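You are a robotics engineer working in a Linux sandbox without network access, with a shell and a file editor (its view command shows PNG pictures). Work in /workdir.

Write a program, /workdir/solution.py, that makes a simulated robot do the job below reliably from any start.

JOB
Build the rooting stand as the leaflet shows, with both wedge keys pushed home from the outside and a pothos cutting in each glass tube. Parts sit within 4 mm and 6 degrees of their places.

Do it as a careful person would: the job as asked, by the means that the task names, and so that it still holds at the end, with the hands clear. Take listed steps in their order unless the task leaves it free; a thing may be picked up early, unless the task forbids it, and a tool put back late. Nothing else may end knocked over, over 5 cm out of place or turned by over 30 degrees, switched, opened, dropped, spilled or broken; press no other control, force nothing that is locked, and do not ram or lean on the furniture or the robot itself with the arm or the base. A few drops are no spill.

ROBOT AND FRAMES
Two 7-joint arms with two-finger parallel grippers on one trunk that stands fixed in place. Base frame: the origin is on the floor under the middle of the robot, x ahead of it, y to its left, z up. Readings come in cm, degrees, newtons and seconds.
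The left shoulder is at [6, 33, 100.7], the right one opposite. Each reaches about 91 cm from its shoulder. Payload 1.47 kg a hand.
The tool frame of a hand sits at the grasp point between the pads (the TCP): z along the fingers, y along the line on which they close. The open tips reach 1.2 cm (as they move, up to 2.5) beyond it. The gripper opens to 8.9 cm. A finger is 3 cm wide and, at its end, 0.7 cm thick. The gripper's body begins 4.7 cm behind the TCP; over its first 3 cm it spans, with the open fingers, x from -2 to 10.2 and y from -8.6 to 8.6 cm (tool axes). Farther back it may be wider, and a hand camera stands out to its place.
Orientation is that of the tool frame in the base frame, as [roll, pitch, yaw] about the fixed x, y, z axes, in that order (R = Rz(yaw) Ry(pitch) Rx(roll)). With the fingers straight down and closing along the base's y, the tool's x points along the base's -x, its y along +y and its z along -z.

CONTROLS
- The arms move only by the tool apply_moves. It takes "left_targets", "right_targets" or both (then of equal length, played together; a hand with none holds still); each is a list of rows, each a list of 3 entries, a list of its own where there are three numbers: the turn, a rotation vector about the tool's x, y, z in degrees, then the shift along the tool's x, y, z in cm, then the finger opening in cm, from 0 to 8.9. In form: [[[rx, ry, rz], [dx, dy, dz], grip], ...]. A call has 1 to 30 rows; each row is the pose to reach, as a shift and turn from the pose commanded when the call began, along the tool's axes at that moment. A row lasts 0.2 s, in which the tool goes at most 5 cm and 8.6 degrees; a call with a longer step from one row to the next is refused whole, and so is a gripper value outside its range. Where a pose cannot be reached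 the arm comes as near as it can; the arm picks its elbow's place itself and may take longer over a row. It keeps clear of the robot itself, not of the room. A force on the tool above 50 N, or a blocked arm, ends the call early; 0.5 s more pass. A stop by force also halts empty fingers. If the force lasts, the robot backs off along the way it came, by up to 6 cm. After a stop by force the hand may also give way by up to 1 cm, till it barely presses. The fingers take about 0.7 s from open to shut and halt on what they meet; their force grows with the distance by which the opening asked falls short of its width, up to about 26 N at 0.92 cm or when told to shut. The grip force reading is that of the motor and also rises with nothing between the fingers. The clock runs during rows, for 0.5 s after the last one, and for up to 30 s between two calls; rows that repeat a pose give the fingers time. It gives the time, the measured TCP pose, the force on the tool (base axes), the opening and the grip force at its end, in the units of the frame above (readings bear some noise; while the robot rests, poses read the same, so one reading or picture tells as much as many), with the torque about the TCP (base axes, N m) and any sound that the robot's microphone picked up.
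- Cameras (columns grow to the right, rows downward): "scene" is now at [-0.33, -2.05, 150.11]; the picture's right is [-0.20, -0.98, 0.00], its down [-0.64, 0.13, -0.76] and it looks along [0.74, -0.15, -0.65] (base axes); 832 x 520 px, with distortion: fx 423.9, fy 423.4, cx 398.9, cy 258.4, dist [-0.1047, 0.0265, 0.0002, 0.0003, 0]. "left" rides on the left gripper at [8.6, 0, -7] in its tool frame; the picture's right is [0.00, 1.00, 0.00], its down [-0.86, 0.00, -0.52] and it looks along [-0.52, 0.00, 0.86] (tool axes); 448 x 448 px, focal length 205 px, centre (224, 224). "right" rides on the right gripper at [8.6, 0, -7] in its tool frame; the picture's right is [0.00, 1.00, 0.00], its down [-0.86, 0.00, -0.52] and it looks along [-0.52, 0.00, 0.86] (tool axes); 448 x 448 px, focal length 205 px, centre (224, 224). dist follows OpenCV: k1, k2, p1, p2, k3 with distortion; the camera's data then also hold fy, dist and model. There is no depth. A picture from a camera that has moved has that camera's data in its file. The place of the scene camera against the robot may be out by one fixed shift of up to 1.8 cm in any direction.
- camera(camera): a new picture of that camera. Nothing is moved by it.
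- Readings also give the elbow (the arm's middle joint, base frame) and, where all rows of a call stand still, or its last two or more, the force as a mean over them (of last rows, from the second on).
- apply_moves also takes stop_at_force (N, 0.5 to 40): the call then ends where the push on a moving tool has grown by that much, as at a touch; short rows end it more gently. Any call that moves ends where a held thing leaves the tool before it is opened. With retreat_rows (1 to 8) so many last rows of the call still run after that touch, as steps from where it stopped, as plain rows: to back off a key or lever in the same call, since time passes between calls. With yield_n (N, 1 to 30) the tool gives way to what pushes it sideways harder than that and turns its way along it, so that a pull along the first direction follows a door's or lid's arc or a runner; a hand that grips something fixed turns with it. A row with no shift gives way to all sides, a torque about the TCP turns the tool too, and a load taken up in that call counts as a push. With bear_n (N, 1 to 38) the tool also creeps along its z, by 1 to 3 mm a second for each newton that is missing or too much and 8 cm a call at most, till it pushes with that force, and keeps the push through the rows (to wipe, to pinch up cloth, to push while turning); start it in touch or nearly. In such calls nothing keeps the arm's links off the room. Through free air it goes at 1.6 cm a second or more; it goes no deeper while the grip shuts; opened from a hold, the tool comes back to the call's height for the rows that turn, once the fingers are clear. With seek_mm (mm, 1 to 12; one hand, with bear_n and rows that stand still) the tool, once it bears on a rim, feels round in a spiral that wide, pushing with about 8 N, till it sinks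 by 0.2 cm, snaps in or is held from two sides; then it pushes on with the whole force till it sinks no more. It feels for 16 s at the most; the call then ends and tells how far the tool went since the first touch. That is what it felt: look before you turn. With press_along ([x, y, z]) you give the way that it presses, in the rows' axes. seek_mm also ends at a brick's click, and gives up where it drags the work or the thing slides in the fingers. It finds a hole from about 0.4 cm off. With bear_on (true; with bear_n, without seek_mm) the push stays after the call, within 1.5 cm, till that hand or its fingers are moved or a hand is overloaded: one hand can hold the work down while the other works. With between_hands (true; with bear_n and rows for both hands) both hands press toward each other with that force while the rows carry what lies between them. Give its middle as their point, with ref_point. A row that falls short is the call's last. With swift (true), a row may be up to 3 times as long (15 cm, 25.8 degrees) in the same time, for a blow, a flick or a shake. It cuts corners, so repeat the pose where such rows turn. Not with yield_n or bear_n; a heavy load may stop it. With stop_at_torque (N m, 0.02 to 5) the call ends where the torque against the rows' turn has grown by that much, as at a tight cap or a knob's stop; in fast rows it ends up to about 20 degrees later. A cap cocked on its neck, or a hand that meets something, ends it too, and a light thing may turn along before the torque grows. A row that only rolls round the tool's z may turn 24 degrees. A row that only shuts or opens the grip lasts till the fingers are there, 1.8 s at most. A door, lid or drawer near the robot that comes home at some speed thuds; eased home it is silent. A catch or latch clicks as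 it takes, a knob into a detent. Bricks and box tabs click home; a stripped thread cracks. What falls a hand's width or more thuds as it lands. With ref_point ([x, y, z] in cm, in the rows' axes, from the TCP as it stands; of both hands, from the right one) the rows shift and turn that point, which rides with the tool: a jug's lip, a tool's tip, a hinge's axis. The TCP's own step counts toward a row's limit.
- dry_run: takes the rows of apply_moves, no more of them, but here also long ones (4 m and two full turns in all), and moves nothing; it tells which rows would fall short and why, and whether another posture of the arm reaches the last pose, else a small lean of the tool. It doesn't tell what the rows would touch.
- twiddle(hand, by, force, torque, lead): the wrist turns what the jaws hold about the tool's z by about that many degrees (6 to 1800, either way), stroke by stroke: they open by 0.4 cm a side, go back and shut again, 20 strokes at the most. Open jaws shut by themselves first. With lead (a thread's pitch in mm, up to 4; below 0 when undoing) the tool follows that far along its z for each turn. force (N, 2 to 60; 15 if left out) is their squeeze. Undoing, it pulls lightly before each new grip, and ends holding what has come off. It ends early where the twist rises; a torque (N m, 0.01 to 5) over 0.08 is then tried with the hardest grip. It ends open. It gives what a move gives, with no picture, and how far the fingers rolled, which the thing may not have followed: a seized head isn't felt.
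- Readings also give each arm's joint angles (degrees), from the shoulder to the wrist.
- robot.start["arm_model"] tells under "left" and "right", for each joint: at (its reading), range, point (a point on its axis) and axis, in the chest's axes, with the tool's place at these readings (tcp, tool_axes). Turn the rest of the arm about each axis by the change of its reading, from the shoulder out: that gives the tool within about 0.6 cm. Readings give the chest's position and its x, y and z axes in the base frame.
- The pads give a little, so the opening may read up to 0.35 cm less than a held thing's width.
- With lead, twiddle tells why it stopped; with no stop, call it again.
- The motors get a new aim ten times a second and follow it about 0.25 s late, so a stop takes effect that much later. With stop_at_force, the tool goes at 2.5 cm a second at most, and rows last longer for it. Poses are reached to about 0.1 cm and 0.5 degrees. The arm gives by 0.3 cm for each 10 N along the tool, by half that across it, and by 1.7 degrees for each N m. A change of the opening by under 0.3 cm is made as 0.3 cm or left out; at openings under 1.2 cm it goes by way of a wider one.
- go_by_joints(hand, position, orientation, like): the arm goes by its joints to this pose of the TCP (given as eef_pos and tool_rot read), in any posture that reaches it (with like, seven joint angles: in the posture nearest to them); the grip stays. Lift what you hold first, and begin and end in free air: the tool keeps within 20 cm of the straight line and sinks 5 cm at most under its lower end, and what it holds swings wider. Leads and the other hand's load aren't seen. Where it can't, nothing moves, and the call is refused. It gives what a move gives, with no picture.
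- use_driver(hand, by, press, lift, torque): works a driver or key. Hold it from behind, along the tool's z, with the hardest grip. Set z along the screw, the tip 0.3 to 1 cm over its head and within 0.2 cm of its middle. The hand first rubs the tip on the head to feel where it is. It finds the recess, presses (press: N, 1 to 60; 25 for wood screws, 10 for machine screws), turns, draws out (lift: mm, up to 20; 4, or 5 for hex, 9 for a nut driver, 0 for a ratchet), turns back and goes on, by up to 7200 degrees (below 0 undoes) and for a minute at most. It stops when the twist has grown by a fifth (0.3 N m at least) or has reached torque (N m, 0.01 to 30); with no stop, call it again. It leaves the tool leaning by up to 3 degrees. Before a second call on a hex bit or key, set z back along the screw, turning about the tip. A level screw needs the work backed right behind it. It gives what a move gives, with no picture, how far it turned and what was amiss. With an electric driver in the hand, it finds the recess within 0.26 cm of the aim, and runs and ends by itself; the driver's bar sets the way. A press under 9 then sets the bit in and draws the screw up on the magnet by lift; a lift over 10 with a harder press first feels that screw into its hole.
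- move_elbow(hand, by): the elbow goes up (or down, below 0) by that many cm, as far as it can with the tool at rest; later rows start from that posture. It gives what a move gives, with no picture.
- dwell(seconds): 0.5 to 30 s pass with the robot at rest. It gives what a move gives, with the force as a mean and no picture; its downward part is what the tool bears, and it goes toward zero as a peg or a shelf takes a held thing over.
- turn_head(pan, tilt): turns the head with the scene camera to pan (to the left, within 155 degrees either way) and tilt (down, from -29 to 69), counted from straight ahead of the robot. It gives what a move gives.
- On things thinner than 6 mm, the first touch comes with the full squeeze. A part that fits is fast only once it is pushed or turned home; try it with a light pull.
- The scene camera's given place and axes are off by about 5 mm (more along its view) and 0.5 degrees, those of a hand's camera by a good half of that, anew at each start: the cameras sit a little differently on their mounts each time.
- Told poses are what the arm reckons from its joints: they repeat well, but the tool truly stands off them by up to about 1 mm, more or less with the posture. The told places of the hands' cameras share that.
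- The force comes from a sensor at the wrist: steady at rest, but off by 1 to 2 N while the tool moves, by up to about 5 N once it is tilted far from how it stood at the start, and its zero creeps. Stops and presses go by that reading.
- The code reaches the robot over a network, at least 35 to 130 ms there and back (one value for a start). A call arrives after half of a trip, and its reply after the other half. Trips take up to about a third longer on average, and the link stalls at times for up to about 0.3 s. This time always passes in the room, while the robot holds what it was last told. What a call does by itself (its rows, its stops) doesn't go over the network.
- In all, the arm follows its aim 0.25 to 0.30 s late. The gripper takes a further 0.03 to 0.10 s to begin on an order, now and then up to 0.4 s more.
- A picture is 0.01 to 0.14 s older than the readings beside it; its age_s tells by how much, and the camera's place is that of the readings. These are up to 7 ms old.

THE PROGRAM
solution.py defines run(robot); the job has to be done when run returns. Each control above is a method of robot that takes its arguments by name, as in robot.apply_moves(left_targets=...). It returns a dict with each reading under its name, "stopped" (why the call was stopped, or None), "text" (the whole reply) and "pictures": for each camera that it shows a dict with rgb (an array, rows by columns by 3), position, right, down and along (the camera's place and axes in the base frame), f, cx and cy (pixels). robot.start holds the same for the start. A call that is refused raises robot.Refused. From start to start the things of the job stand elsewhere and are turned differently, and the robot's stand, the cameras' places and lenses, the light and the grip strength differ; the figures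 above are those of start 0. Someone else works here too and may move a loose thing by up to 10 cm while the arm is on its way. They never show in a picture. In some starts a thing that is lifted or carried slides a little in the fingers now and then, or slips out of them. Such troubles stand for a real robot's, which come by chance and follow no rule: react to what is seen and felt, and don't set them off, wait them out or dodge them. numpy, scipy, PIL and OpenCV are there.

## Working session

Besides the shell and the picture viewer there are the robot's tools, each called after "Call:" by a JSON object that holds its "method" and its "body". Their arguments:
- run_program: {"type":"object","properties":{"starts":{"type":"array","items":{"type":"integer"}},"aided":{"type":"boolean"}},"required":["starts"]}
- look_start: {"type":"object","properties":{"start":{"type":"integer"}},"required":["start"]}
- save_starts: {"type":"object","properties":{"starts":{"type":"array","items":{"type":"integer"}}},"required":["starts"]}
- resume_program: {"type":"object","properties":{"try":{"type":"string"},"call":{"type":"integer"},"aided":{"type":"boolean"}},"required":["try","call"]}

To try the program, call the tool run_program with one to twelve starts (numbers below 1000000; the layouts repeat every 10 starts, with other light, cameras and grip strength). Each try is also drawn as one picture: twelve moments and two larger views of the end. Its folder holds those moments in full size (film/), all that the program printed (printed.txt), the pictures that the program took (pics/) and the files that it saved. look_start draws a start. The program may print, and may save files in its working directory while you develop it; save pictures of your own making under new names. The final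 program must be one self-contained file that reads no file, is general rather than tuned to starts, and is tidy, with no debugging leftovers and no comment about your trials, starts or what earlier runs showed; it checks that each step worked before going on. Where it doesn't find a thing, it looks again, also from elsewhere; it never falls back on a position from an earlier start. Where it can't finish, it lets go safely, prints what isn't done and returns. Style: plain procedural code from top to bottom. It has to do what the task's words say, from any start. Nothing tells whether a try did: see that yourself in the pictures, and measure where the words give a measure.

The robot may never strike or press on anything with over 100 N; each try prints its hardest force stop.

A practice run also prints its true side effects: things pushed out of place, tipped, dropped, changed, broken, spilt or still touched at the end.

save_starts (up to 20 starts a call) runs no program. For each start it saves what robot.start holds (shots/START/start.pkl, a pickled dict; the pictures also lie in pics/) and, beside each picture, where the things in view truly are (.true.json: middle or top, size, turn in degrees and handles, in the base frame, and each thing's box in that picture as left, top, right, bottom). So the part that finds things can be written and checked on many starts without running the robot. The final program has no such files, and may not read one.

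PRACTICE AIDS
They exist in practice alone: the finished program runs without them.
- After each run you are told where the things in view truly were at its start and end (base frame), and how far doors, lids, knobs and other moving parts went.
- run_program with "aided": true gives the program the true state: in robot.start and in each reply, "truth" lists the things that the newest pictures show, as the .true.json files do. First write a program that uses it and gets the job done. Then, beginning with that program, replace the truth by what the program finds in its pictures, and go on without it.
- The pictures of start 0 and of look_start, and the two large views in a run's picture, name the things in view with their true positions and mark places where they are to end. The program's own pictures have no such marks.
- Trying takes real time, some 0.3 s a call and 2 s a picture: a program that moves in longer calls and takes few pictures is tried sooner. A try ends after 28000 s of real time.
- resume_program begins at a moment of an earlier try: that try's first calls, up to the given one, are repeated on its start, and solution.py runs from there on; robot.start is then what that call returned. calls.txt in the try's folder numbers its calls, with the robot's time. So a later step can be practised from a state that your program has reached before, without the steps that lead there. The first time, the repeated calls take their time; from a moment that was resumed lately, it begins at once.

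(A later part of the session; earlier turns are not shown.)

Call:
{"method": "run_program", "body": {"starts": [40,41,43,44,45], "aided": true}}

```text
start 40: the program ran to its end; ended at 598 s after 407 calls; force stops 0; side effects: none; picture: runs/013_start40/film.png
truly, at the start (base frame, cm): stand base middle [70.0, 6.4, 75.2], turned -91.0 degrees; stepped upright middle [71.5, 32.1, 81.7], turned -85.0 degrees; wedge key middle [60.5, 22.4, 75.2], turned -118.0 degrees; stepped upright middle [72.0, 26.5, 81.7], turned -85.0 degrees; wedge key middle [56.8, 34.0, 75.2], turned 88.0 degrees; wide rail middle [56.8, 4.7, 74.7], turned -92.0 degrees; long rail middle [79.6, 1.4, 74.7], turned -92.0 degrees; glass tube middle [53.9, -14.6, 81.3], turned -95.0 degrees; pothos cutting middle [61.7, -31.2, 82.4], turned -22.0 degrees; glass tube middle [59.3, -15.1, 81.3], turned -95.0 degrees; pothos cutting middle [67.1, -31.3, 82.4], turned 18.0 degrees; glass tube middle [64.7, -15.6, 81.3], turned -95.0 degrees; pothos cutting middle [72.5, -31.5, 82.4], turned -7.0 degrees; glass tube middle [70.1, -16.1, 81.3], turned -95.0 degrees; pothos cutting middle [77.9, -31.7, 82.4], turned 8.0 degrees; brown box right front ear middle [54.9, -61.3, 74.1], turned to -0.0 degrees (shut 90.0, open 0.0)
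truly, at the end (base frame, cm): stand base middle [70.0, 6.4, 75.2], turned -91.0 degrees; stepped upright middle [70.1, 17.6, 82.3], turned -89.0 degrees; wedge key middle [69.8, -5.1, 88.1], turned -90.0 degrees; stepped upright middle [69.8, -4.8, 82.3], turned -92.0 degrees; wedge key middle [70.1, 17.8, 88.1], turned 87.0 degrees; wide rail middle [69.9, 6.4, 80.6], turned -91.0 degrees; long rail middle [70.0, 6.4, 86.3], turned -91.0 degrees; glass tube middle [70.0, 13.6, 81.5], turned -91.0 degrees; pothos cutting middle [70.0, 13.6, 89.3], turned -22.0 degrees; glass tube middle [70.0, 8.7, 81.5], turned -91.0 degrees; pothos cutting middle [70.0, 8.8, 89.3], turned 18.0 degrees; glass tube middle [69.9, 3.9, 81.5], turned -91.0 degrees; pothos cutting middle [69.9, 4.0, 89.3], turned -7.0 degrees; glass tube middle [69.8, -0.8, 81.5], turned -90.0 degrees; pothos cutting middle [69.8, -0.8, 89.3], turned 10.0 degrees; date bar middle [57.0, -44.5, 74.9], turned -177.0 degrees
truly, parts that move: brown box right front ear turns from 90 (shut) to 0 (open) degrees: -0 at the start, -0 to -0 on the way, -0 at the end

start 41: the program ran to its end; ended at 206 s after 141 calls; force stops 0; side effects: none; picture: runs/013_start41/film.png
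truly, at the start (base frame, cm): stand base middle [69.9, 2.5, 75.2], turned -93.0 degrees; stepped upright middle [72.9, 36.0, 81.7], turned -86.0 degrees; wedge key middle [65.8, 21.3, 75.2], turned -114.0 degrees; stepped upright middle [73.3, 30.4, 81.7], turned -86.0 degrees; wedge key middle [63.0, 28.8, 75.2], turned 106.0 degrees; wide rail middle [55.1, 8.9, 74.7], turned -86.0 degrees; long rail middle [79.2, 6.4, 74.7], turned -90.0 degrees; glass tube middle [62.2, -18.9, 81.3], turned -85.0 degrees; pothos cutting middle [59.4, -27.4, 82.4], turned -24.0 degrees; glass tube middle [67.6, -18.5, 81.3], turned -85.0 degrees; pothos cutting middle [64.8, -27.8, 82.4], turned 16.0 degrees; glass tube middle [73.0, -18.0, 81.3], turned -85.0 degrees; pothos cutting middle [70.2, -28.1, 82.4], turned -9.0 degrees; glass tube middle [78.4, -17.6, 81.3], turned -85.0 degrees; pothos cutting middle [75.6, -28.5, 82.4], turned 6.0 degrees; brown box right front ear middle [54.9, -61.3, 74.1], turned to -0.0 degrees (shut 90.0, open 0.0)
truly, at the end (base frame, cm): stand base middle [69.9, 2.5, 75.2], turned -93.0 degrees; stepped upright middle [70.4, 13.6, 82.3], turned -92.0 degrees; wedge key middle [65.8, 21.3, 75.2], turned -114.0 degrees; stepped upright middle [69.4, -8.8, 82.3], turned -93.0 degrees; wedge key middle [63.0, 28.8, 75.2], turned 106.0 degrees; wide rail middle [69.9, 2.4, 80.5], turned -93.0 degrees; long rail middle [69.9, 2.4, 86.2], turned -92.0 degrees; glass tube middle [62.2, -18.9, 81.3], turned -85.0 degrees; pothos cutting middle [59.4, -27.4, 82.4], turned -24.0 degrees; glass tube middle [67.6, -18.5, 81.3], turned -85.0 degrees; pothos cutting middle [64.8, -27.8, 82.4], turned 16.0 degrees; glass tube middle [73.0, -18.0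, 81.3], turned -85.0 degrees; pothos cutting middle [70.2, -28.1, 82.4], turned -9.0 degrees; glass tube middle [78.4, -17.6, 81.3], turned -85.0 degrees; pothos cutting middle [75.6, -28.5, 82.4], turned 6.0 degrees; rooting stand leaflet middle [96.2, 4.8, 87.3], turned -92.0 degrees
truly, parts that move: brown box right front ear turns from 90 (shut) to 0 (open) degrees: -0 at the start, -0 to -0 on the way, -0 at the end
the wide rail does not go all the way in
the key 1 cannot be reached
the key 1 cannot be reached
the key 1 cannot be reached
the key 1 cannot be reached
the key 1 cannot be reached
Traceback (most recent call last):
  File "solution.py", line 1302, in run
    try: _run(_Spy(robot))
         ~~~~^^^^^^^^^^^^^
  File "solution.py", line 1244, in run
    rest(robot)
    ~~~~^^^^^^^
  File "solution.py", line 1249, in rest
    attempt(start_key, name, side)
    ~~~~~~~^^^^^^^^^^^^^^^^^^^^^^^
  File "solution.py", line 1232, in attempt
    raise Trouble(f"the {name} is not in its place")
<run_path>.Trouble: the key 1 is not in its place

start 43: the program ran to its end; ended at 640 s after 433 calls; force stops 0; side effects: none; picture: runs/013_start43/film.png
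truly, at the start (base frame, cm): stand base middle [69.8, 4.5, 75.2], turned -93.0 degrees; stepped upright middle [70.3, 34.7, 81.7], turned -70.0 degrees; wedge key middle [59.3, 23.7, 75.2], turned -83.0 degrees; stepped upright middle [72.2, 29.4, 81.7], turned -70.0 degrees; wedge key middle [62.2, 36.2, 75.2], turned 118.0 degrees; wide rail middle [55.2, 6.1, 74.7], turned -100.0 degrees; long rail middle [81.3, 5.7, 74.7], turned -88.0 degrees; glass tube middle [52.6, -16.8, 81.3], turned -89.0 degrees; pothos cutting middle [60.2, -30.1, 82.4], turned -24.0 degrees; glass tube middle [58.0, -16.7, 81.3], turned -89.0 degrees; pothos cutting middle [65.6, -30.4, 82.4], turned 16.0 degrees; glass tube middle [63.4, -16.6, 81.3], turned -89.0 degrees; pothos cutting middle [71.0, -30.8, 82.4], turned -9.0 degrees; glass tube middle [68.8, -16.5, 81.3], turned -89.0 degrees; pothos cutting middle [76.4, -31.2, 82.4], turned 6.0 degrees; brown box right front ear middle [54.9, -61.3, 74.1], turned to -0.0 degrees (shut 90.0, open 0.0)
truly, at the end (base frame, cm): stand base middle [70.0, 4.5, 75.2], turned -93.0 degrees; stepped upright middle [70.6, 15.7, 82.3], turned -92.0 degrees; wedge key middle [69.4, -6.9, 88.1], turned -92.0 degrees; stepped upright middle [69.4, -6.7, 82.3], turned -94.0 degrees; wedge key middle [70.6, 16.0, 88.1], turned 85.0 degrees; wide rail middle [70.0, 4.5, 80.5], turned -93.0 degrees; long rail middle [70.0, 4.5, 86.2], turned -93.0 degrees; glass tube middle [70.4, 11.7, 81.5], turned -94.0 degrees; pothos cutting middle [70.4, 11.7, 89.3], turned -22.0 degrees; glass tube middle [70.2, 6.9, 81.5], turned -94.0 degrees; pothos cutting middle [70.1, 7.0, 89.3], turned 13.0 degrees; glass tube middle [69.9, 2.1, 81.5],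 turned -90.0 degrees; pothos cutting middle [69.9, 2.2, 89.3], turned -9.0 degrees; glass tube middle [69.6, -2.6, 81.5], turned -93.0 degrees; pothos cutting middle [69.5, -2.7, 89.3], turned 7.0 degrees; date bar middle [57.0, -44.5, 74.9], turned -177.0 degrees
truly, parts that move: brown box right front ear turns from 90 (shut) to 0 (open) degrees: -0 at the start, -0 to -0 on the way, -0 at the end

start 44: the program ran to its end; ended at 185 s after 131 calls; force stops 0; side effects: none; picture: runs/013_start44/film.png
truly, at the start (base frame, cm): stand base middle [70.2, 3.8, 75.2], turned -99.0 degrees; stepped upright middle [72.1, 34.4, 81.7], turned -95.0 degrees; wedge key middle [57.1, 27.6, 75.2], turned -118.0 degrees; stepped upright middle [71.5, 28.8, 81.7], turned -95.0 degrees; wedge key middle [53.0, 25.8, 75.2], turned 95.0 degrees; wide rail middle [58.1, 6.6, 74.7], turned -86.0 degrees; long rail middle [81.9, -2.3, 74.7], turned -90.0 degrees; glass tube middle [56.8, -19.3, 81.3], turned -84.0 degrees; pothos cutting middle [53.4, -29.5, 82.4], turned -19.0 degrees; glass tube middle [62.2, -18.7, 81.3], turned -84.0 degrees; pothos cutting middle [58.8, -29.5, 82.4], turned 21.0 degrees; glass tube middle [67.6, -18.2, 81.3], turned -84.0 degrees; pothos cutting middle [64.2, -29.4, 82.4], turned -4.0 degrees; glass tube middle [72.9, -17.6, 81.3], turned -84.0 degrees; pothos cutting middle [69.6, -29.3, 82.4], turned 11.0 degrees; brown box right front ear middle [54.9, -61.3, 74.1], turned to -0.0 degrees (shut 90.0, open 0.0)
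truly, at the end (base frame, cm): stand base middle [70.2, 3.8, 75.2], turned -99.0 degrees; stepped upright middle [72.0, 14.9, 82.3], turned -99.0 degrees; wedge key middle [57.1, 27.6, 75.2], turned -118.0 degrees; stepped upright middle [68.5, -7.2, 82.3], turned -99.0 degrees; wedge key middle [53.0, 25.8, 75.2], turned 95.0 degrees; wide rail middle [70.2, 3.9, 80.5], turned -99.0 degrees; long rail middle [70.2, 3.8, 86.2], turned -99.0 degrees; glass tube middle [56.8, -19.3, 81.3], turned -84.0 degrees; pothos cutting middle [53.4, -29.5, 82.4], turned -19.0 degrees; glass tube middle [62.2, -18.7, 81.3], turned -84.0 degrees; pothos cutting middle [58.8, -29.5, 82.4], turned 21.0 degrees; glass tube middle [67.6, -18.2, 81.3], turned -84.0 degrees; pothos cutting middle [64.2, -29.4, 82.4], turned -4.0 degrees; glass tube middle [72.9, -17.6, 81.3], turned -84.0 degrees; pothos cutting middle [69.6, -29.3, 82.4], turned 11.0 degrees; rooting stand leaflet middle [95.8, -2.0, 87.3], turned -91.0 degrees
truly, parts that move: brown box right front ear turns from 90 (shut) to 0 (open) degrees: -0 at the start, -0 to -0 on the way, -0 at the end
the key 1 cannot be reached
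the key 1 cannot be reached
the key 1 cannot be reached
the key 1 cannot be reached
the key 1 cannot be reached
Traceback (most recent call last):
  File "solution.py", line 1302, in run
    try: _run(_Spy(robot))
         ~~~~^^^^^^^^^^^^^
  File "solution.py", line 1244, in run
    rest(robot)
    ~~~~^^^^^^^
  File "solution.py", line 1249, in rest
    attempt(start_key, name, side)
    ~~~~~~~^^^^^^^^^^^^^^^^^^^^^^^
  File "solution.py", line 1232, in attempt
    raise Trouble(f"the {name} is not in its place")
<run_path>.Trouble: the key 1 is not in its place

start 45: the program ran to its end; ended at 688 s after 459 calls; force stops 0; side effects: none; picture: runs/013_start45/film.png
truly, at the start (base frame, cm): stand base middle [70.2, 5.9, 75.2], turned -89.0 degrees; stepped upright middle [69.1, 32.1, 81.7], turned -81.0 degrees; wedge key middle [56.2, 26.8, 75.2], turned -108.0 degrees; stepped upright middle [69.9, 26.6, 81.7], turned -81.0 degrees; wedge key middle [60.4, 23.6, 75.2], turned 87.0 degrees; wide rail middle [56.8, 5.7, 74.7], turned -93.0 degrees; long rail middle [81.2, 8.2, 74.7], turned -95.0 degrees; glass tube middle [56.1, -14.2, 81.3], turned -104.0 degrees; pothos cutting middle [64.1, -29.3, 82.4], turned -34.0 degrees; glass tube middle [61.3, -15.6, 81.3], turned -104.0 degrees; pothos cutting middle [69.3, -30.6, 82.4], turned 6.0 degrees; glass tube middle [66.5, -16.9, 81.3], turned -104.0 degrees; pothos cutting middle [74.6, -31.9, 82.4], turned -19.0 degrees; glass tube middle [71.8, -18.3, 81.3], turned -104.0 degrees; pothos cutting middle [79.8, -33.2, 82.4], turned -4.0 degrees; brown box right front ear middle [54.9, -61.3, 74.1], turned to -0.0 degrees (shut 90.0, open 0.0)
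truly, at the end (base frame, cm): stand base middle [70.2, 5.9, 75.2], turned -89.0 degrees; stepped upright middle [70.1, 17.1, 82.3], turned -88.0 degrees; wedge key middle [70.3, -5.6, 88.1], turned -88.0 degrees; stepped upright middle [70.3, -5.3, 82.3], turned -91.0 degrees; wedge key middle [70.1, 17.3, 88.1], turned 89.0 degrees; wide rail middle [70.2, 5.9, 80.6], turned -90.0 degrees; long rail middle [70.2, 5.9, 86.2], turned -90.0 degrees; glass tube middle [70.1, 13.1, 81.5], turned -90.0 degrees; pothos cutting middle [70.1, 13.1, 89.3], turned -21.0 degrees; glass tube middle [70.2, 8.3, 81.5], turned -90.0 degrees; pothos cutting middle [70.2, 8.3, 89.3], turned 20.0 degrees; glass tube middle [70.2, 3.5, 81.5], turned -89.0 degrees; pothos cutting middle [70.2, 3.6, 89.3], turned -5.0 degrees; glass tube middle [70.2, -1.4, 81.5], turned -89.0 degrees; pothos cutting middle [70.2, -1.4, 89.3], turned 11.0 degrees; slotted block middle [69.5, 29.3, 74.9], turned -81.0 degrees
truly, parts that move: brown box right front ear turns from 90 (shut) to 0 (open) degrees: -0 at the start, -0 to -0 on the way, -0 at the end
the base was not found
the base was not found
```

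```bash
cd /workdir && sed -n '/option wide rail left az -9[0-9] tilt [12]/,/option long rail left az -[89]/p' runs/013_start41/dbg.txt | tail -32 | sed -E 's/stopped in row.*changed by/STOP/; s/ elb [0-9]+//' | cut -c1-190; grep -hE "there\? base|TROUBLE|option cutting" runs/013_start45/dbg.txt | tail -22; echo; for s in 40 43 45; do grep -hE "there\? (tube|cutting)" runs/013_start$s/dbg.txt | awk '{printf "%s/%s/%s ", $4,$5,$6} END {print ""}'; done; grep -h "tap" runs/013_*/dbg.txt | grep -v "(0, 0)" | cut -c1-100
```

```text
   there? base 0.80 0.81 61 1 [-0.    0.07  0.17] 0.07
   there? base 0.81 0.81 61 1 [-0.03  0.02  0.16] -0.11
   there? base 0.77 0.78 47 1 [-0.03 -0.08  0.13] -0.20
   there? base 0.80 0.81 66 1 [ 0.01 -0.01  0.12] -0.03
   there? base 0.86 0.85 61 1 [0.03 0.01 0.13] 0.05
   there? base 0.85 0.86 60 1 [-0.05 -0.02  0.12] 0.14
   there? base 0.72 0.72 77 1 [-0.02 -0.02  0.06] -0.09
   there? base 0.73 0.72 68 1 [-0.01  0.02  0.07] -0.02
   there? base 0.71 0.71 69 1 [-0.02  0.01  0.04] -0.04
   there? base 0.71 0.71 82 1 [-0.03 -0.01  0.04] 0.01
   option cutting 1 right az -14 tilt 55 worth 0.15 cost 0.00
   there? base 0.66 0.66 35 17 [ 0.01 -0.04  0.09] -0.03
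   option cutting 2 right az -14 tilt 60 worth 0.04 cost 0.05
   there? base 0.66 0.65 29 17 [0.01 0.03 0.1 ] 0.03
   option cutting 3 right az -14 tilt 60 worth 0.04 cost 0.05
   there? base 0.58 0.58 17 17 [-0.02  0.05  0.04] -0.05
   option cutting 4 right az -14 tilt 60 worth 0.04 cost 0.05
   there? base 0.47 0.49 17 17 [-0.02 -0.04  0.01] -0.03
TROUBLE the base was not found
   there? base 0.48 0.46 17 17 [-0.   -0.07  0.  ] -0.04
TROUBLE the base was not found
   there? base 0.51 0.51 17 17 [-0.03 -0.06 -0.  ] -0.01

0.71/0.68/77 0.74/0.83/72 0.80/0.40/48 0.79/0.77/77 0.80/0.82/72 0.75/0.53/50 0.81/0.72/77 0.86/0.91/72 0.71/0.54/54 0.88/0.82/77 0.82/0.81/72 0.68/0.36/48 0.84/0.82/29 0.84/0.46/19 0.74/0.60/40 0.88/0.85/29 0.82/0.64/20 0.72/0.49/40 0.90/0.82/29 0.81/0.64/20 0.71/0.58/40 0.92/0.82/29 0.53/0.44/20 0.69/0.47/40 
0.70/0.61/75 0.70/0.82/72 0.67/0.34/48 0.72/0.52/77 0.74/0.88/72 0.65/0.49/54 0.76/0.65/75 0.80/0.88/72 0.62/0.49/50 0.76/0.68/76 0.82/0.83/72 0.63/0.40/48 0.85/0.76/28 0.86/0.54/19 0.70/0.57/39 0.86/0.83/30 0.80/0.67/19 0.70/0.46/41 0.83/0.77/30 0.82/0.56/20 0.66/0.39/41 0.92/0.83/30 0.66/0.58/19 0.65/0.37/41 
0.66/0.62/69 0.69/0.84/72 0.77/0.42/48 0.72/0.69/72 0.75/0.88/72 0.71/0.36/48 0.78/0.64/69 0.78/0.82/72 0.65/0.45/48 0.86/0.71/72 0.78/0.86/72 0.68/0.55/48 0.84/0.71/29 0.83/0.41/24 0.70/0.59/39 0.89/0.79/29 0.83/0.57/16 0.71/0.53/40 0.85/0.76/29 0.84/0.52/16 0.68/0.47/40 0.91/0.85/29 0.58/0.59/17 0.68/0.36/40 
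      tap upright 1 1.5 (0, 1) [0.14 0.06 1.54] [-0.13 -0.21 0.20]
      tap upright 1 1.5 (0, -1) [-0.09 -0.01 1.27] [0.40 -0.02 -0.34]
      tap upright 1 1.5 (1, 0) [0.21 -0.06 1.54] [-0.29 -0.51 0.07]
      tap upright 1 1.5 (-1, 0) [-0.22 0.02 0.93] [0.26 0.48 0.13]
      tap upright 1 1.5 (0, 1) [0.01 0.06 1.24] [0.08 -0.00 0.18]
      tap upright 1 1.5 (0, -1) [-0.03 -0.11 1.24] [0.00 0.00 0.12]
      tap upright 1 1.5 (1, 0) [0.07 0.09 1.33] [0.09 0.10 0.08]
      tap upright 1 1.5 (-1, 0) [-0.07 -0.03 0.95] [0.09 0.10 -0.32]
      tap tube 2 5.87 (0, 1) [0.02 0.01 6.00] [-0.04 0.06 0.05]
      tap tube 2 5.87 (0, -1) [-0.02 -0.03 6.00] [0.03 0.06 0.12]
      tap tube 2 5.87 (1, 0) [0.02 -0.02 6.07] [-0.03 0.16 -0.35]
      tap tube 2 5.87 (-1, 0) [-0.02 -0.01 5.34] [0.07 -0.24 0.20]
```

```bash
cd /workdir && ls && ls src dev && wc -l src/* && cat dev/build.sh dev/g.sh
```

```text
__pycache__
dev
pics
runs
shots
solution.py
src
start0
view
dev:
build.sh
dev0.py
explore_lib.py
g.sh
kin.py
lay.py
mont.py
r.py
rect.py
see.py
t1.py
t2.py
t_survey.py

src:
a_base.py
b_shapes.py
c_vision.py
d_motion.py
e_find.py
f_handle.py
g_job.py
z_debug.py
   89 src/a_base.py
  123 src/b_shapes.py
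  293 src/c_vision.py
  172 src/d_motion.py
  122 src/e_find.py
  241 src/f_handle.py
  221 src/g_job.py
   50 src/z_debug.py
 1311 total
#!/bin/sh
# usage: dev/build.sh [job file]   (debug build)
cd /workdir && cat src/a_base.py src/b_shapes.py src/c_vision.py src/d_motion.py src/e_find.py src/f_handle.py ${@:-src/g_job.py} src/z_debug.py > solution.py && python3 -m py_compile solution.py
#!/bin/sh
# usage: dev/g.sh run [from-pattern]  compact log
f=$(ls -d /workdir/runs/$1*|head -1)/dbg.txt
sed -n "/${2:-.}/,\$p" $f | grep -E "tap|end |held|there|option|TROUBLE|grip . [0-2].*->|Error|line |pic|\['" | grep -v "grip . 2.6" | sed -E 's/ e \[.*stopped/ stopped/' | cut -c1-${3:-130}
```

```bash
cd /workdir && cat src/a_base.py src/b_shapes.py
```

```text
"""Builds the rooting stand: uprights, two rails, wedge keys, glass tubes and cuttings.

Lengths are in cm and angles in degrees. Poses are 4 x 4 matrices in the base frame.
"""
from itertools import product

import cv2
import numpy as np
from scipy.optimize import least_squares
from scipy.spatial.transform import Rotation

UP = np.array([0.0, 0.0, 1.0])
HANDS = ("left", "right")
FULL_OPEN = 8.9

S = {}          # the robot, its last readings and what has been learnt about the cameras
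THINGS = {}     # name -> shape, pose, what it sits on, and the hand that holds it (its pose is then in the tool frame)


class Trouble(Exception):
    """A step did not go as planned."""


# ---------------------------------------------------------------- poses

def turn(vector):
    return cv2.Rodrigues(np.radians(np.asarray(vector, float)))[0]


def turn_of(R):
    return Rotation.from_matrix(R).as_rotvec(degrees=True)


def frame(p=(0, 0, 0), R=None):
    T = np.eye(4)
    T[:3, 3] = p
    if R is not None:
        T[:3, :3] = R
    return T


def flat(x, y, z, yaw):
    return frame((x, y, z), turn((0, 0, yaw)))


def inverse(T):
    return frame(-T[:3, :3].T @ T[:3, 3], T[:3, :3].T)


def apply(T, points):
    return np.asarray(points, float) @ T[:3, :3].T + T[:3, 3]


def shifted(T, by):
    return frame(T[:3, 3] + by, T[:3, :3])


def nudged(T, step, about=(0, 0, 0)):
    """T after a shift and a turn (six numbers) in its own axes, round a point of its own."""
    R, about = turn(step[3:]), np.asarray(about, float)
    return T @ frame(step[:3] + about - R @ about, R)


def unit(v):
    v = np.asarray(v, float)
    return v / (np.linalg.norm(v, axis=-1, keepdims=True) + 1e-12)


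def wrap(angle, period=360.0):
    return (angle + period / 2) % period - period / 2


def heading(v):
    return float(np.degrees(np.arctan2(v[1], v[0])))


def along(T, towards):
    """The heading of a thing's length, taken the way that is nearer to a heading."""
    return towards + wrap(heading(T[:3, 0]) - towards, 180)


def angle_between(a, b):
    return float(np.degrees(np.arccos(np.clip(unit(a) @ unit(b), -1, 1))))


def tool_axes(azimuth, tilt):
    """Fingers down, then swung out towards the azimuth by the tilt, with the camera on the upper side."""
    return turn((0, 0, azimuth)) @ turn((0, -tilt, 0)) @ np.diag([1.0, -1.0, -1.0])


# ---------------------------------------------------------------- shapes
# Every shape is a set of prisms. Points along their edges are what is matched to the pictures.

CELL = 0.04


def rectangle(half_x, half_y, x=0.0, y=0.0):
    return np.array([(-half_x, -half_y), (half_x, -half_y), (half_x, half_y), (-half_x, half_y)]) + (x, y)


def circle(radius, x=0.0):
    a = np.linspace(0, 2 * np.pi, 24, endpoint=False)
    return radius * np.c_[np.cos(a), np.sin(a)] + (x, 0)


def ring_samples(ring, spacing, corner):
    """Points on a closed line with its direction there; lines of many corners are circles."""
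    after, before = np.roll(ring, -1, 0), np.roll(ring, 1, 0)
    if len(ring) >= 24:
        return ring, unit(after - before)
    points, ways = [], []
    for a, b in zip(ring, after):
        length = np.linalg.norm(b - a)
        margin = min(corner, 0.35 * length) / length
        count = max(2, round(length / spacing))
        points += [a + (b - a) * t for t in np.linspace(margin, 1 - margin, count)]
        ways += [unit(b - a)] * count
    return np.array(points), np.array(ways)


def prism(outline, holes, z0, z1, axes=np.eye(3), spacing=0.6, corner=0.6, ribs=False, blind=False):
    """An outline (anticlockwise) with holes, drawn out from z0 to z1 along the last of the axes.

    An edge point holds its place, its direction, the normals of its two faces and the way to its twin
    on the other side of the prism.
    """
    rows = []
    for ring, inner in [(outline, False)] + [(h[::-1], True) for h in holes]:
        points, ways = ring_samples(ring, spacing * (0.7 if inner else 1), 0.22 if inner else corner)
        for z, face in ((z1, UP), (z0, -UP))[:1 if inner and blind else 2]:
            twin = face * (z0 - z1) * (not (inner and blind))
            rows += [np.r_[p, z, w, 0, face, w[1], -w[0], 0, twin] for p, w in zip(points, ways)]
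        for a, b, c in zip(np.roll(ring, 1, 0), ring, np.roll(ring, -1, 0)):
            u, v = unit(b - a), unit(c - b)
            if ribs and u[0] * v[1] - u[1] * v[0] > 0.5:
                rows += [np.r_[b, z, UP, u[1], -u[0], 0, v[1], -v[0], 0, 0, 0, 0] for z in np.linspace(z0, z1, 7)[1:-1]]
    low, high = np.min(outline, 0), np.max(outline, 0)
    mask = np.zeros(np.ceil((high - low) / CELL).astype(int)[::-1] + 1, np.uint8)
    for ring, value in [(outline, 1)] + [(h, 0) for h in holes]:
        cv2.fillPoly(mask, [np.round((ring - low) / CELL).astype(np.int32)], value)
    return dict(edges=np.array(rows).reshape(-1, 5, 3) @ axes.T, axes=axes, mask=mask,
                low=np.r_[low, z0], high=np.r_[high, z1])


def shape(*prisms, barrel=None, clear=False, level=None, rings=()):
    """A barrel (radius, z0, z1) is a round side, whose outline depends on the eye. Clear things hide nothing.

    Rings (radius, z) mark room that the thing takes up beyond its prisms.
    """
    edges = np.vstack([p["edges"] for p in prisms])
    points = np.vstack([edges[:, 0]] + [np.c_[circle(r)[::2], np.full(12, z)] for r, z in rings])
    return dict(prisms=() if clear else prisms, edges=edges, points=points, low=points.min(0), high=points.max(0),
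                barrel=barrel, level=level or points[:, 2].max())


def board(length, width, thickness, slot, blind=False):
    holes = [circle(1.42, x) for x in HOLES] + [rectangle(0.65, slot / 2, x) for x in (-SLOT, SLOT)]
    return shape(prism(rectangle(length / 2, width / 2), holes, 0, thickness, blind=blind))


HOLES = np.array([-7.2, -2.4, 2.4, 7.2])        # along the base and the rails
SLOT = 11.2
RACK_HOLES = np.array([-8.1, -2.7, 2.7, 8.1])   # along the two holders
BASE_TOP, RAIL = 2.4, 1.27
TENON, WIDE_STEP, LONG_STEP, UPRIGHT_TOP = 1.5, 5.0, 10.58, 14.88
KEY_HEAD, KEY_TOP = 0.42, 2.4                   # where the head begins along the key, and its height
TUBE_TOP = 13.5
CORK, PLUG, STEM = 1.62, 1.2, 5.6               # the cork's cap above its seat, its plug and the stem below

STEPS = [(1.28, 0), (1.28, TENON), (2.6, TENON), (2.6, WIDE_STEP), (1.78, WIDE_STEP), (1.78, LONG_STEP - 0.15),
         (1.63, LONG_STEP), (1.28, LONG_STEP), (1.28, UPRIGHT_TOP - 0.45), (1.04, UPRIGHT_TOP)]
SHAPES = {
    "base": board(28.0, 9.2, BASE_TOP, 2.7, blind=True),
    "wide rail": board(27.0, 5.6, RAIL, 3.7),
    "long rail": board(31.2, 4.6, RAIL, 2.7),
    "upright": shape(prism(np.array(STEPS + [(-y, z) for y, z in STEPS[::-1]]), [rectangle(0.66, 0.55, 0, 12.15)],
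                           -0.59, 0.59, np.array([[0, 0, 1.0], [1, 0, 0], [0, 1, 0]]), 0.45, 0.25, ribs=True)),
    "key": shape(prism(np.array([(-2, 0), (2, 0), (2, KEY_TOP), (KEY_HEAD, KEY_TOP), (KEY_HEAD, 0.78), (-2, 0.54)]), [],
                       -0.58, 0.58, np.array([[1.0, 0, 0], [0, 0, -1], [0, 1, 0]]), 0.25, 0.2, ribs=True), level=0.5),
    "block": shape(prism(rectangle(5.5, 4.0), [rectangle(0.73, 1.43, x) for x in (-2.8, 2.8)], 0, 1.8, blind=True)),
    "tube holder": shape(prism(rectangle(11.0, 2.6), [circle(1.48, x) for x in RACK_HOLES], 0, 3.0, blind=True)),
    "cutting holder": shape(prism(rectangle(11.6, 2.6), [], 6.6, 7.4), prism(rectangle(11.6, 2.6), [], 0, 0.8)),
    "tube": shape(prism(circle(1.345), [circle(1.03)], TUBE_TOP - 0.05, TUBE_TOP, blind=True), prism(circle(1.06), [], 0, 0.2),
                  barrel=(1.32, 2.0, TUBE_TOP - 0.5), clear=True, rings=[(1.3, z) for z in range(1, 13)]),
    "cutting": shape(prism(circle(1.6), [], 0, CORK), barrel=(1.6, 0.3, CORK - 0.3),
                     rings=[(0.4, -STEM), (1.0, -PLUG), (1.0, 3), (1.8, 4), (1.8, 5), (1.7, 6), (1.5, 7.6)]),
}


def add(name, T, on=None):
    """Enters a thing; its name is that of its shape, with a number behind it where there are several."""
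    THINGS[name] = dict(name=name, shape=SHAPES[name.rstrip(" 1234")], T=T, on=on, hand=None, match=0.0, count=0)
    return THINGS[name]


def family(name):
    """A thing and all that sits on it."""
    return [THINGS[name]] + [t for child in THINGS.values() if child["on"] == name for t in family(child["name"])]


def put(name, T):
    """Gives a thing a new pose and carries along what sits on it."""
    change = T @ np.linalg.inv(THINGS[name]["T"])
    for thing in family(name):
        thing["T"] = change @ thing["T"]


def pose(name):
    """The present pose of a thing in the base frame."""
    thing = THINGS[name]
    return tool_pose(thing["hand"]) @ thing["T"] if thing["hand"] else thing["T"]
```

```bash
cd /workdir && cat src/c_vision.py
```

```text
# ---------------------------------------------------------------- pictures

EDGE_NOISE = 0.5                                            # pixels
WOBBLE = np.array([0.03, 0.03, 0.03, 0.06, 0.06, 0.06])     # of a reading of the tool's pose
MOUNT_SLACK = np.array([0.2, 0.2, 0.4, 0.3, 0.3, 0.3])   # of a camera on its hand


def tool_pose(hand):
    R = Rotation.from_euler("xyz", S["last"][hand + "_tool_rot"], degrees=True).as_matrix()
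    return frame(S["last"][hand + "_eef_pos"], R)


def opening(hand):
    return S["last"][hand + "_grip_width"]


def picture(hand):
    """A picture from a hand's camera, with the state of both hands and of what they hold."""
    shot = S["robot"].camera(camera=hand)["pictures"][hand]
    return dict(hand=hand, image=shot["rgb"].astype(np.float32), f=shot["f"], wobble=np.zeros(6),
                centre=np.array([shot["cx"], shot["cy"]]) - 0.5,
                tool={h: tool_pose(h) for h in HANDS}, width={h: opening(h) for h in HANDS})


def camera_pose(view):
    return nudged(view["tool"][view["hand"]] @ S["camera"][view["hand"]], S["mount"][view["hand"]] + view["wobble"])


def to_pixels(view, local):
    return local[..., :2] / np.maximum(local[..., 2:], 0.5) * view["f"] + view["centre"]


def project(view, points):
    return to_pixels(view, apply(inverse(camera_pose(view)), points))


def sample(image, pixels, outside=0.0):
    grid = pixels.astype(np.float32).reshape(len(pixels), -1, 2)
    values = cv2.remap(image, grid, None, cv2.INTER_LINEAR, borderValue=outside)
    return values.reshape(pixels.shape[:-1] + image.shape[2:])


def pose_in(view, thing):
    """The pose of a thing in the base frame at the time of a picture."""
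    if thing["hand"] is None:
        return thing["T"]
    tool, camera = view["tool"][thing["hand"]], S["camera"][thing["hand"]]
    if thing["hand"] == view["hand"]:
        tool = nudged(tool @ camera, view["wobble"]) @ inverse(camera)
    return tool @ thing["T"]


def blocked(solid, T, points, eye):
    """Which of the points a prism with pose T hides from the eye."""
    into = inverse(T @ frame(R=solid["axes"]))
    start = apply(into, points)
    way = apply(into, eye) - start + 1e-9
    a, b = (solid["low"] - start) / way, (solid["high"] - start) / way
    near, far = np.maximum(np.minimum(a, b).max(1), 0), np.minimum(np.maximum(a, b).min(1), 1)
    hit = near < far
    if hit.any() and solid["mask"] is not None:
        t = near[hit, None] + (far - near)[hit, None] * np.linspace(0.01, 0.99, 16)
        cell = np.round((start[hit, None, :2] + t[..., None] * way[hit, None, :2] - solid["low"][:2]) / CELL)
        cell = np.clip(cell.astype(int), 0, np.array(solid["mask"].shape[::-1]) - 1)
        hit[hit] = solid["mask"][cell[..., 1], cell[..., 0]].any(1)
    return hit


def tip_reach(width):
    """How far the finger tips reach beyond the TCP at an opening."""
    return float(np.interp(width, (0, 1.5, 3, 4.5, 6, 7.5, 8.9), (2.5, 2.53, 2.48, 2.35, 2.1, 1.72, 1.2)))


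def hand_boxes(width, grow=0.0):
    """Boxes (low, high) round the fingers, their links and the gripper's body, in the tool frame."""
    tip, half = tip_reach(width), width / 2
    sides = [((-1.6, half, tip - 1.2), (1.6, half + 0.75, tip)),
             ((-1.6, half, tip - 4.2), (1.6, half + 1.15, tip - 1.2)),
             ((-1.6, half + 0.3, tip - 6.0), (1.6, half + 2.4, tip - 3.4)),
             ((-1.6, half + 0.3, -8.5), (1.6, half + 4.2, tip - 5.2))]
    boxes = sides + [((a[0], -b[1], a[2]), (b[0], -a[1], b[2])) for a, b in sides]
    boxes += [((-3.2, -5.6, -16), (3.2, 5.6, -7.3)), ((-6.5, -2.5, -17), (-3, 2.5, -9.5)),
              ((-5.0, -5.0, -32), (5.0, 5.0, -16))]
    return [(np.array(a) - grow, np.array(b) + grow) for a, b in boxes]


def hidden_by_hands(view, points, pixels, grow=0.15):
    height, width = view["image"].shape[:2]
    hidden = (pixels < 4).any(1) | (pixels > (width - 5, height - 5)).any(1)
    hidden |= pixels[:, 1] > 372 + 55 * np.clip((abs(pixels[:, 0] - 224) - 130) / 94, 0, 1) ** 2
    eye = camera_pose(view)[:3, 3]
    for hand in HANDS:
        for low, high in hand_boxes(view["width"][hand], grow):
            hidden |= blocked(dict(low=low, high=high, axes=np.eye(3), mask=None), view["tool"][hand], points, eye)
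    return hidden


def visible_edges(view, thing):
    """The edge points of a thing that should show in a picture: place and direction in its own frame, and weight."""
    T, camera = pose_in(view, thing), camera_pose(view)
    eye, edges = apply(inverse(T), camera[:3, 3]), thing["shape"]["edges"]
    if thing["shape"]["barrel"]:
        radius, z0, z1 = thing["shape"]["barrel"]
        spread = np.degrees(np.arccos(min(1, radius / np.hypot(eye[0], eye[1]))))
        for side in (-1, 1):
            R = turn((0, 0, heading(eye) + side * spread))
            edges = np.vstack([edges] + [[[R @ (radius, 0, z), UP, R @ (1, 0.1, 0), R @ (1, -0.1, 0), 0 * UP]]
                                         for z in np.arange(z0, z1, 0.3)])
    point, way, face_a, face_b, twin = edges.transpose(1, 0, 2)
    sight = unit(eye - point)
    a, b = (face_a * sight).sum(1), (face_b * sight).sum(1)
    outline = (a > 0) != (b > 0)
    pixel, normal = edge_geometry(view, thing, point, way)[1:3]
    apart = abs(((project(view, apply(T, point + twin)) - pixel) * normal).sum(1)) + 9 * ~twin.any(1)
    keep = (outline | ((np.minimum(a, b) > 0) & (apart > 3))) & (abs((way * sight).sum(1)) < 0.95)
    world = apply(T, point + 0.06 * (face_a + face_b))
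    local = apply(inverse(camera), world)
    keep &= local[:, 2] > 2
    keep[keep] = ~hidden_by_hands(view, world[keep], to_pixels(view, local[keep]))
    for other in THINGS.values():
        for solid in other["shape"]["prisms"] * bool(keep.any()):
            keep[keep] = ~blocked(solid, pose_in(view, other), world[keep], camera[:3, 3])
    return point[keep], way[keep], np.where(outline[keep], 1.0, 0.5)


def edge_geometry(view, thing, point, way):
    """Edge points in the camera's frame, their pixels, the edges' normals there, and pixels along these per cm."""
    M = inverse(camera_pose(view)) @ pose_in(view, thing)
    local = apply(M, point)
    pixel = to_pixels(view, local)
    along = unit(to_pixels(view, apply(M, point + 0.01 * way)) - pixel)
    normal = np.c_[-along[:, 1], along[:, 0]]
    slope = np.stack([((to_pixels(view, local + 0.01 * e) - pixel) * normal).sum(1) * 100 for e in np.eye(3)], 1)
    return local, pixel, normal, slope


def nearest_edges(view, pixel, normal, reach):
    """For each pixel, how far along its normal the picture's edge lies, and how strong that edge is."""
    s = np.arange(-reach - 2.5, reach + 2.51, 0.5)
    along = np.c_[normal[:, 1], -normal[:, 0]]
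    line = pixel[:, None] + s[:, None] * normal[:, None]
    profile = sum(sample(view["image"], line + k * along[:, None]) for k in (-1, 0, 1)) / 3
    rise = (profile[:, 4:] - profile[:, :-4] + 1.5 * (profile[:, 3:-1] - profile[:, 1:-3])) / 3.5
    strength = np.sqrt((rise ** 2).sum(2) / 3 + 2 * rise.var(2))
    left, middle, right = strength[:, :-2], strength[:, 1:-1], strength[:, 2:]
    s = s[3:-3]
    merit = np.where((middle >= left) & (middle > right), np.sqrt(middle) * np.exp(-(s / reach) ** 2), 0)
    best, rows = merit.argmax(1), np.arange(len(pixel))
    left, middle, right = left[rows, best], middle[rows, best], right[rows, best]
    offset = s[best] + 0.25 * np.clip((left - right) / (left - 2 * middle + right - 1e-6), -1, 1)
    contrast = 100 * middle / (profile[rows, best + 3].mean(1) + 40)
    return offset, np.where(merit[rows, best] > 0, contrast, 0)


def lever(slope, arm):
    """Change of pixel distances with a shift (cm) and a turn (degrees), for points at the given arms."""
    return np.c_[slope, np.radians(np.cross(arm, slope))]


def fit(views, slacks, reaches=(3, 2, 1.5, 1.5), mounts=False):
    """Moves the named things, each within its slack, till their edges lie on the edges in the pictures.

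    What sits on a thing moves with it. With mounts, the cameras' places on the hands are found as well.
    Each thing gets a "match": the share of its edge points that lie on an edge in the pictures.
    """
    names = list(slacks)
    members = [(i, t) for i, name in enumerate(names) for t in family(name)]
    start = [THINGS[name]["T"].copy() for name in names]
    slack = np.concatenate(list(slacks.values()) + [WOBBLE * (len(views) > 1)] * len(views) + [MOUNT_SLACK * mounts] * 2)
    slack += 1e-5
    x = np.concatenate([np.zeros(6 * (len(names) + len(views)))] + [S["mount"][h] * mounts for h in HANDS])
    for view in views:
        view["wobble"] = np.zeros(6)
    for round_, reach in enumerate(reaches):
        if round_ in (0, 2):
            seen = [(j, i, k, *visible_edges(view, t)) for j, view in enumerate(views) for k, (i, t) in enumerate(members)]
        rows = [np.zeros((0, len(x) + 3))]
        for j, i, k, point, way, trust in (entry for entry in seen if len(entry[3]) > 2):
            view, thing = views[j], members[k][1]
            local, pixel, normal, slope = edge_geometry(view, thing, point, way)
            offset, contrast = nearest_edges(view, pixel, normal, reach)
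            into = inverse(pose_in(view, THINGS[names[i]])) @ camera_pose(view)
            J = np.zeros((len(point), len(x) // 6, 6))
            J[:, i] = lever(slope @ into[:3, :3].T, apply(into, local) - THINGS[names[i]].get("pivot", 0))
            J[:, len(names) + j] = -lever(slope, local) * (thing["hand"] != view["hand"])
            J[:, HANDS.index(view["hand"]) - 2] = -lever(slope, local)
            weight = trust * np.clip((contrast - 1.5) / 4, 0, 1)
            rows.append(np.c_[J.reshape(len(point), -1), offset, weight, np.full(len(point), k)])
        rows = np.vstack(rows)
        J, (offset, weight, owner) = rows[:, :-3], rows[:, -3:].T
        step = np.zeros(len(x))
        for scale in reach * np.array([0.8, 0.5, 0.3, 0.25]):
            w = weight / (1 + ((offset - J @ step) / scale) ** 2) ** 2 / EDGE_NOISE ** 2
            step = np.linalg.solve(J.T @ (J * w[:, None]) + np.diag(slack ** -2.0), J.T @ (w * offset) - x / slack ** 2)
        x += step
        blocks = x.reshape(-1, 6).copy()
        for i, name in enumerate(names):
            put(name, nudged(start[i], blocks[i], THINGS[name].get("pivot", (0, 0, 0))))
        for j, view in enumerate(views):
            view["wobble"] = blocks[len(names) + j]
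        if mounts:
            S["mount"] = dict(zip(HANDS, blocks[-2:]))
    good = (abs(offset - J @ step) < 0.7) & (weight > 0.1)
    for k, (_, thing) in enumerate(members):
        thing["count"] = int((owner == k).sum())
        thing["match"] = float(good[owner == k].sum() / max(thing["count"], 1))


def match(name):
    """How well a thing, with all that sits on it, lay on the edges in the last fit."""
    things = family(name)
    return sum(t["match"] * t["count"] for t in things) / (sum(t["count"] for t in things) + 5)


# ---------------------------------------------------------------- searching the table

GRID = np.stack(np.meshgrid(np.arange(44, 90, 0.25), np.arange(-46, 48, 0.25), indexing="ij"), -1)
KERNEL = np.stack(np.meshgrid(*[np.arange(-70, 71) / 4] * 2, indexing="ij"), -1)
FOUND = 0.45                                            # the least match of a thing that counts as found
LYING = np.array([1.0, 1.0, 0.03, 0.05, 0.05, 6.0])     # the slack of a thing that rests on the table


def on_plane(view, image, z):
    """A picture as it falls on a level plane over the table, and where the plane shows in it."""
    points = np.c_[GRID.reshape(-1, 2), np.full(GRID.size // 2, z)]
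    pixels = project(view, points)
    few = np.s_[::4, ::4]
    shown = ~hidden_by_hands(view, points.reshape(*GRID.shape[:2], 3)[few].reshape(-1, 3),
                             pixels.reshape(GRID.shape)[few].reshape(-1, 2), 0.4)
    shown = shown.reshape(GRID[few].shape[:2]).repeat(4, 0).repeat(4, 1)
    return sample(image, pixels.reshape(GRID.shape)), shown


def tint(view):
    """For each pixel, from 0 to 1, how surely its colour is not the table's."""
    if "tint" not in view:
        light = np.log(cv2.GaussianBlur(view["image"], (0, 0), 0.8) + 6)
        table, shown = on_plane(view, light, S["table"])
        table = table[shown & (table[..., 2] > np.median(table[shown][:, 2]))]
        hue = np.linalg.norm(np.diff(light - np.median(table - table[:, :1], 0), axis=2), axis=2)
        dark = np.median(table[:, 1]) - light[..., 1]
        view["tint"] = np.clip(np.maximum((hue - 0.035) / 0.05, (dark - 0.85) / 0.2), 0, 1).astype(np.float32)
    return view["tint"]


def cover(views, height):
    """For each picture, a map of where something is at a height over the table; masked where it is hidden."""
    maps, shown = zip(*[on_plane(view, tint(view), S["table"] + height) for view in views])
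    return np.ma.array(maps, mask=~np.array(shown))


def footprint(name, points, margin):
    """Which points of the table a thing stands over, with a margin."""
    local, form = apply(inverse(pose(name)), np.dstack([points, 0 * points[..., 0] + S["table"]])), THINGS[name]["shape"]
    return ((local > form["low"] - margin) & (local < form["high"] + margin))[..., :2].all(-1)


def candidates(views, form, taken, count):
    """The poses on the table at which a patch of the shape's size stands out best."""
    covered = cover(views, form["level"]).mean(0).filled(0.5).astype(np.float32)
    yaws = np.arange(0, 180, 180 / min(90, round(form["high"][0] * 8)))
    scores = []
    for yaw in yaws:
        beyond = (abs(KERNEL @ turn((0, 0, yaw))[:2, :2]) - form["high"][:2]).max(-1)
        inside, band = (beyond < 0) & (beyond > -0.9), (beyond > 0.3) & (beyond < 1.3)
        scores.append(cv2.filter2D(covered, -1, (inside / inside.sum() - band / band.sum()).astype(np.float32)))
    best, yaw = np.max(scores, 0), yaws[np.argmax(scores, 0)]
    for name in taken:
        best[footprint(name, GRID, 0.3)] = -1
    poses = []
    for _ in range(count):
        cell = np.unravel_index(best.argmax(), best.shape)
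        if best[cell] > 0.25:
            poses.append(flat(*GRID[cell], S["table"], yaw[cell]))
        best[np.linalg.norm(GRID - GRID[cell], axis=-1) < 2.0] = -1
    return poses


def search(views, name, taken):
    """Looks for a thing all over the table, away from the things that are taken. Tells whether it was found."""
    thing, trials = THINGS[name], []
    before = thing["T"]
    for T in candidates(views, thing["shape"], taken, 4):
        for half_turn in (0, 180)[:1 + name.startswith("key")]:
            put(name, flat(*T[:3, 3], along(T, heading(before[:3, 0])) + half_turn))
            fit(views, {name: LYING}, (5, 3, 2, 1.5))
            trials.append((match(name), thing["T"]))
    score, T = max(trials, key=lambda trial: trial[0], default=(0, before))
    put(name, T if score > FOUND else before)
    S['trials'] = sorted([round(t[0], 2) for t in trials])[::-1]  # DEBUG
    return score > FOUND
```

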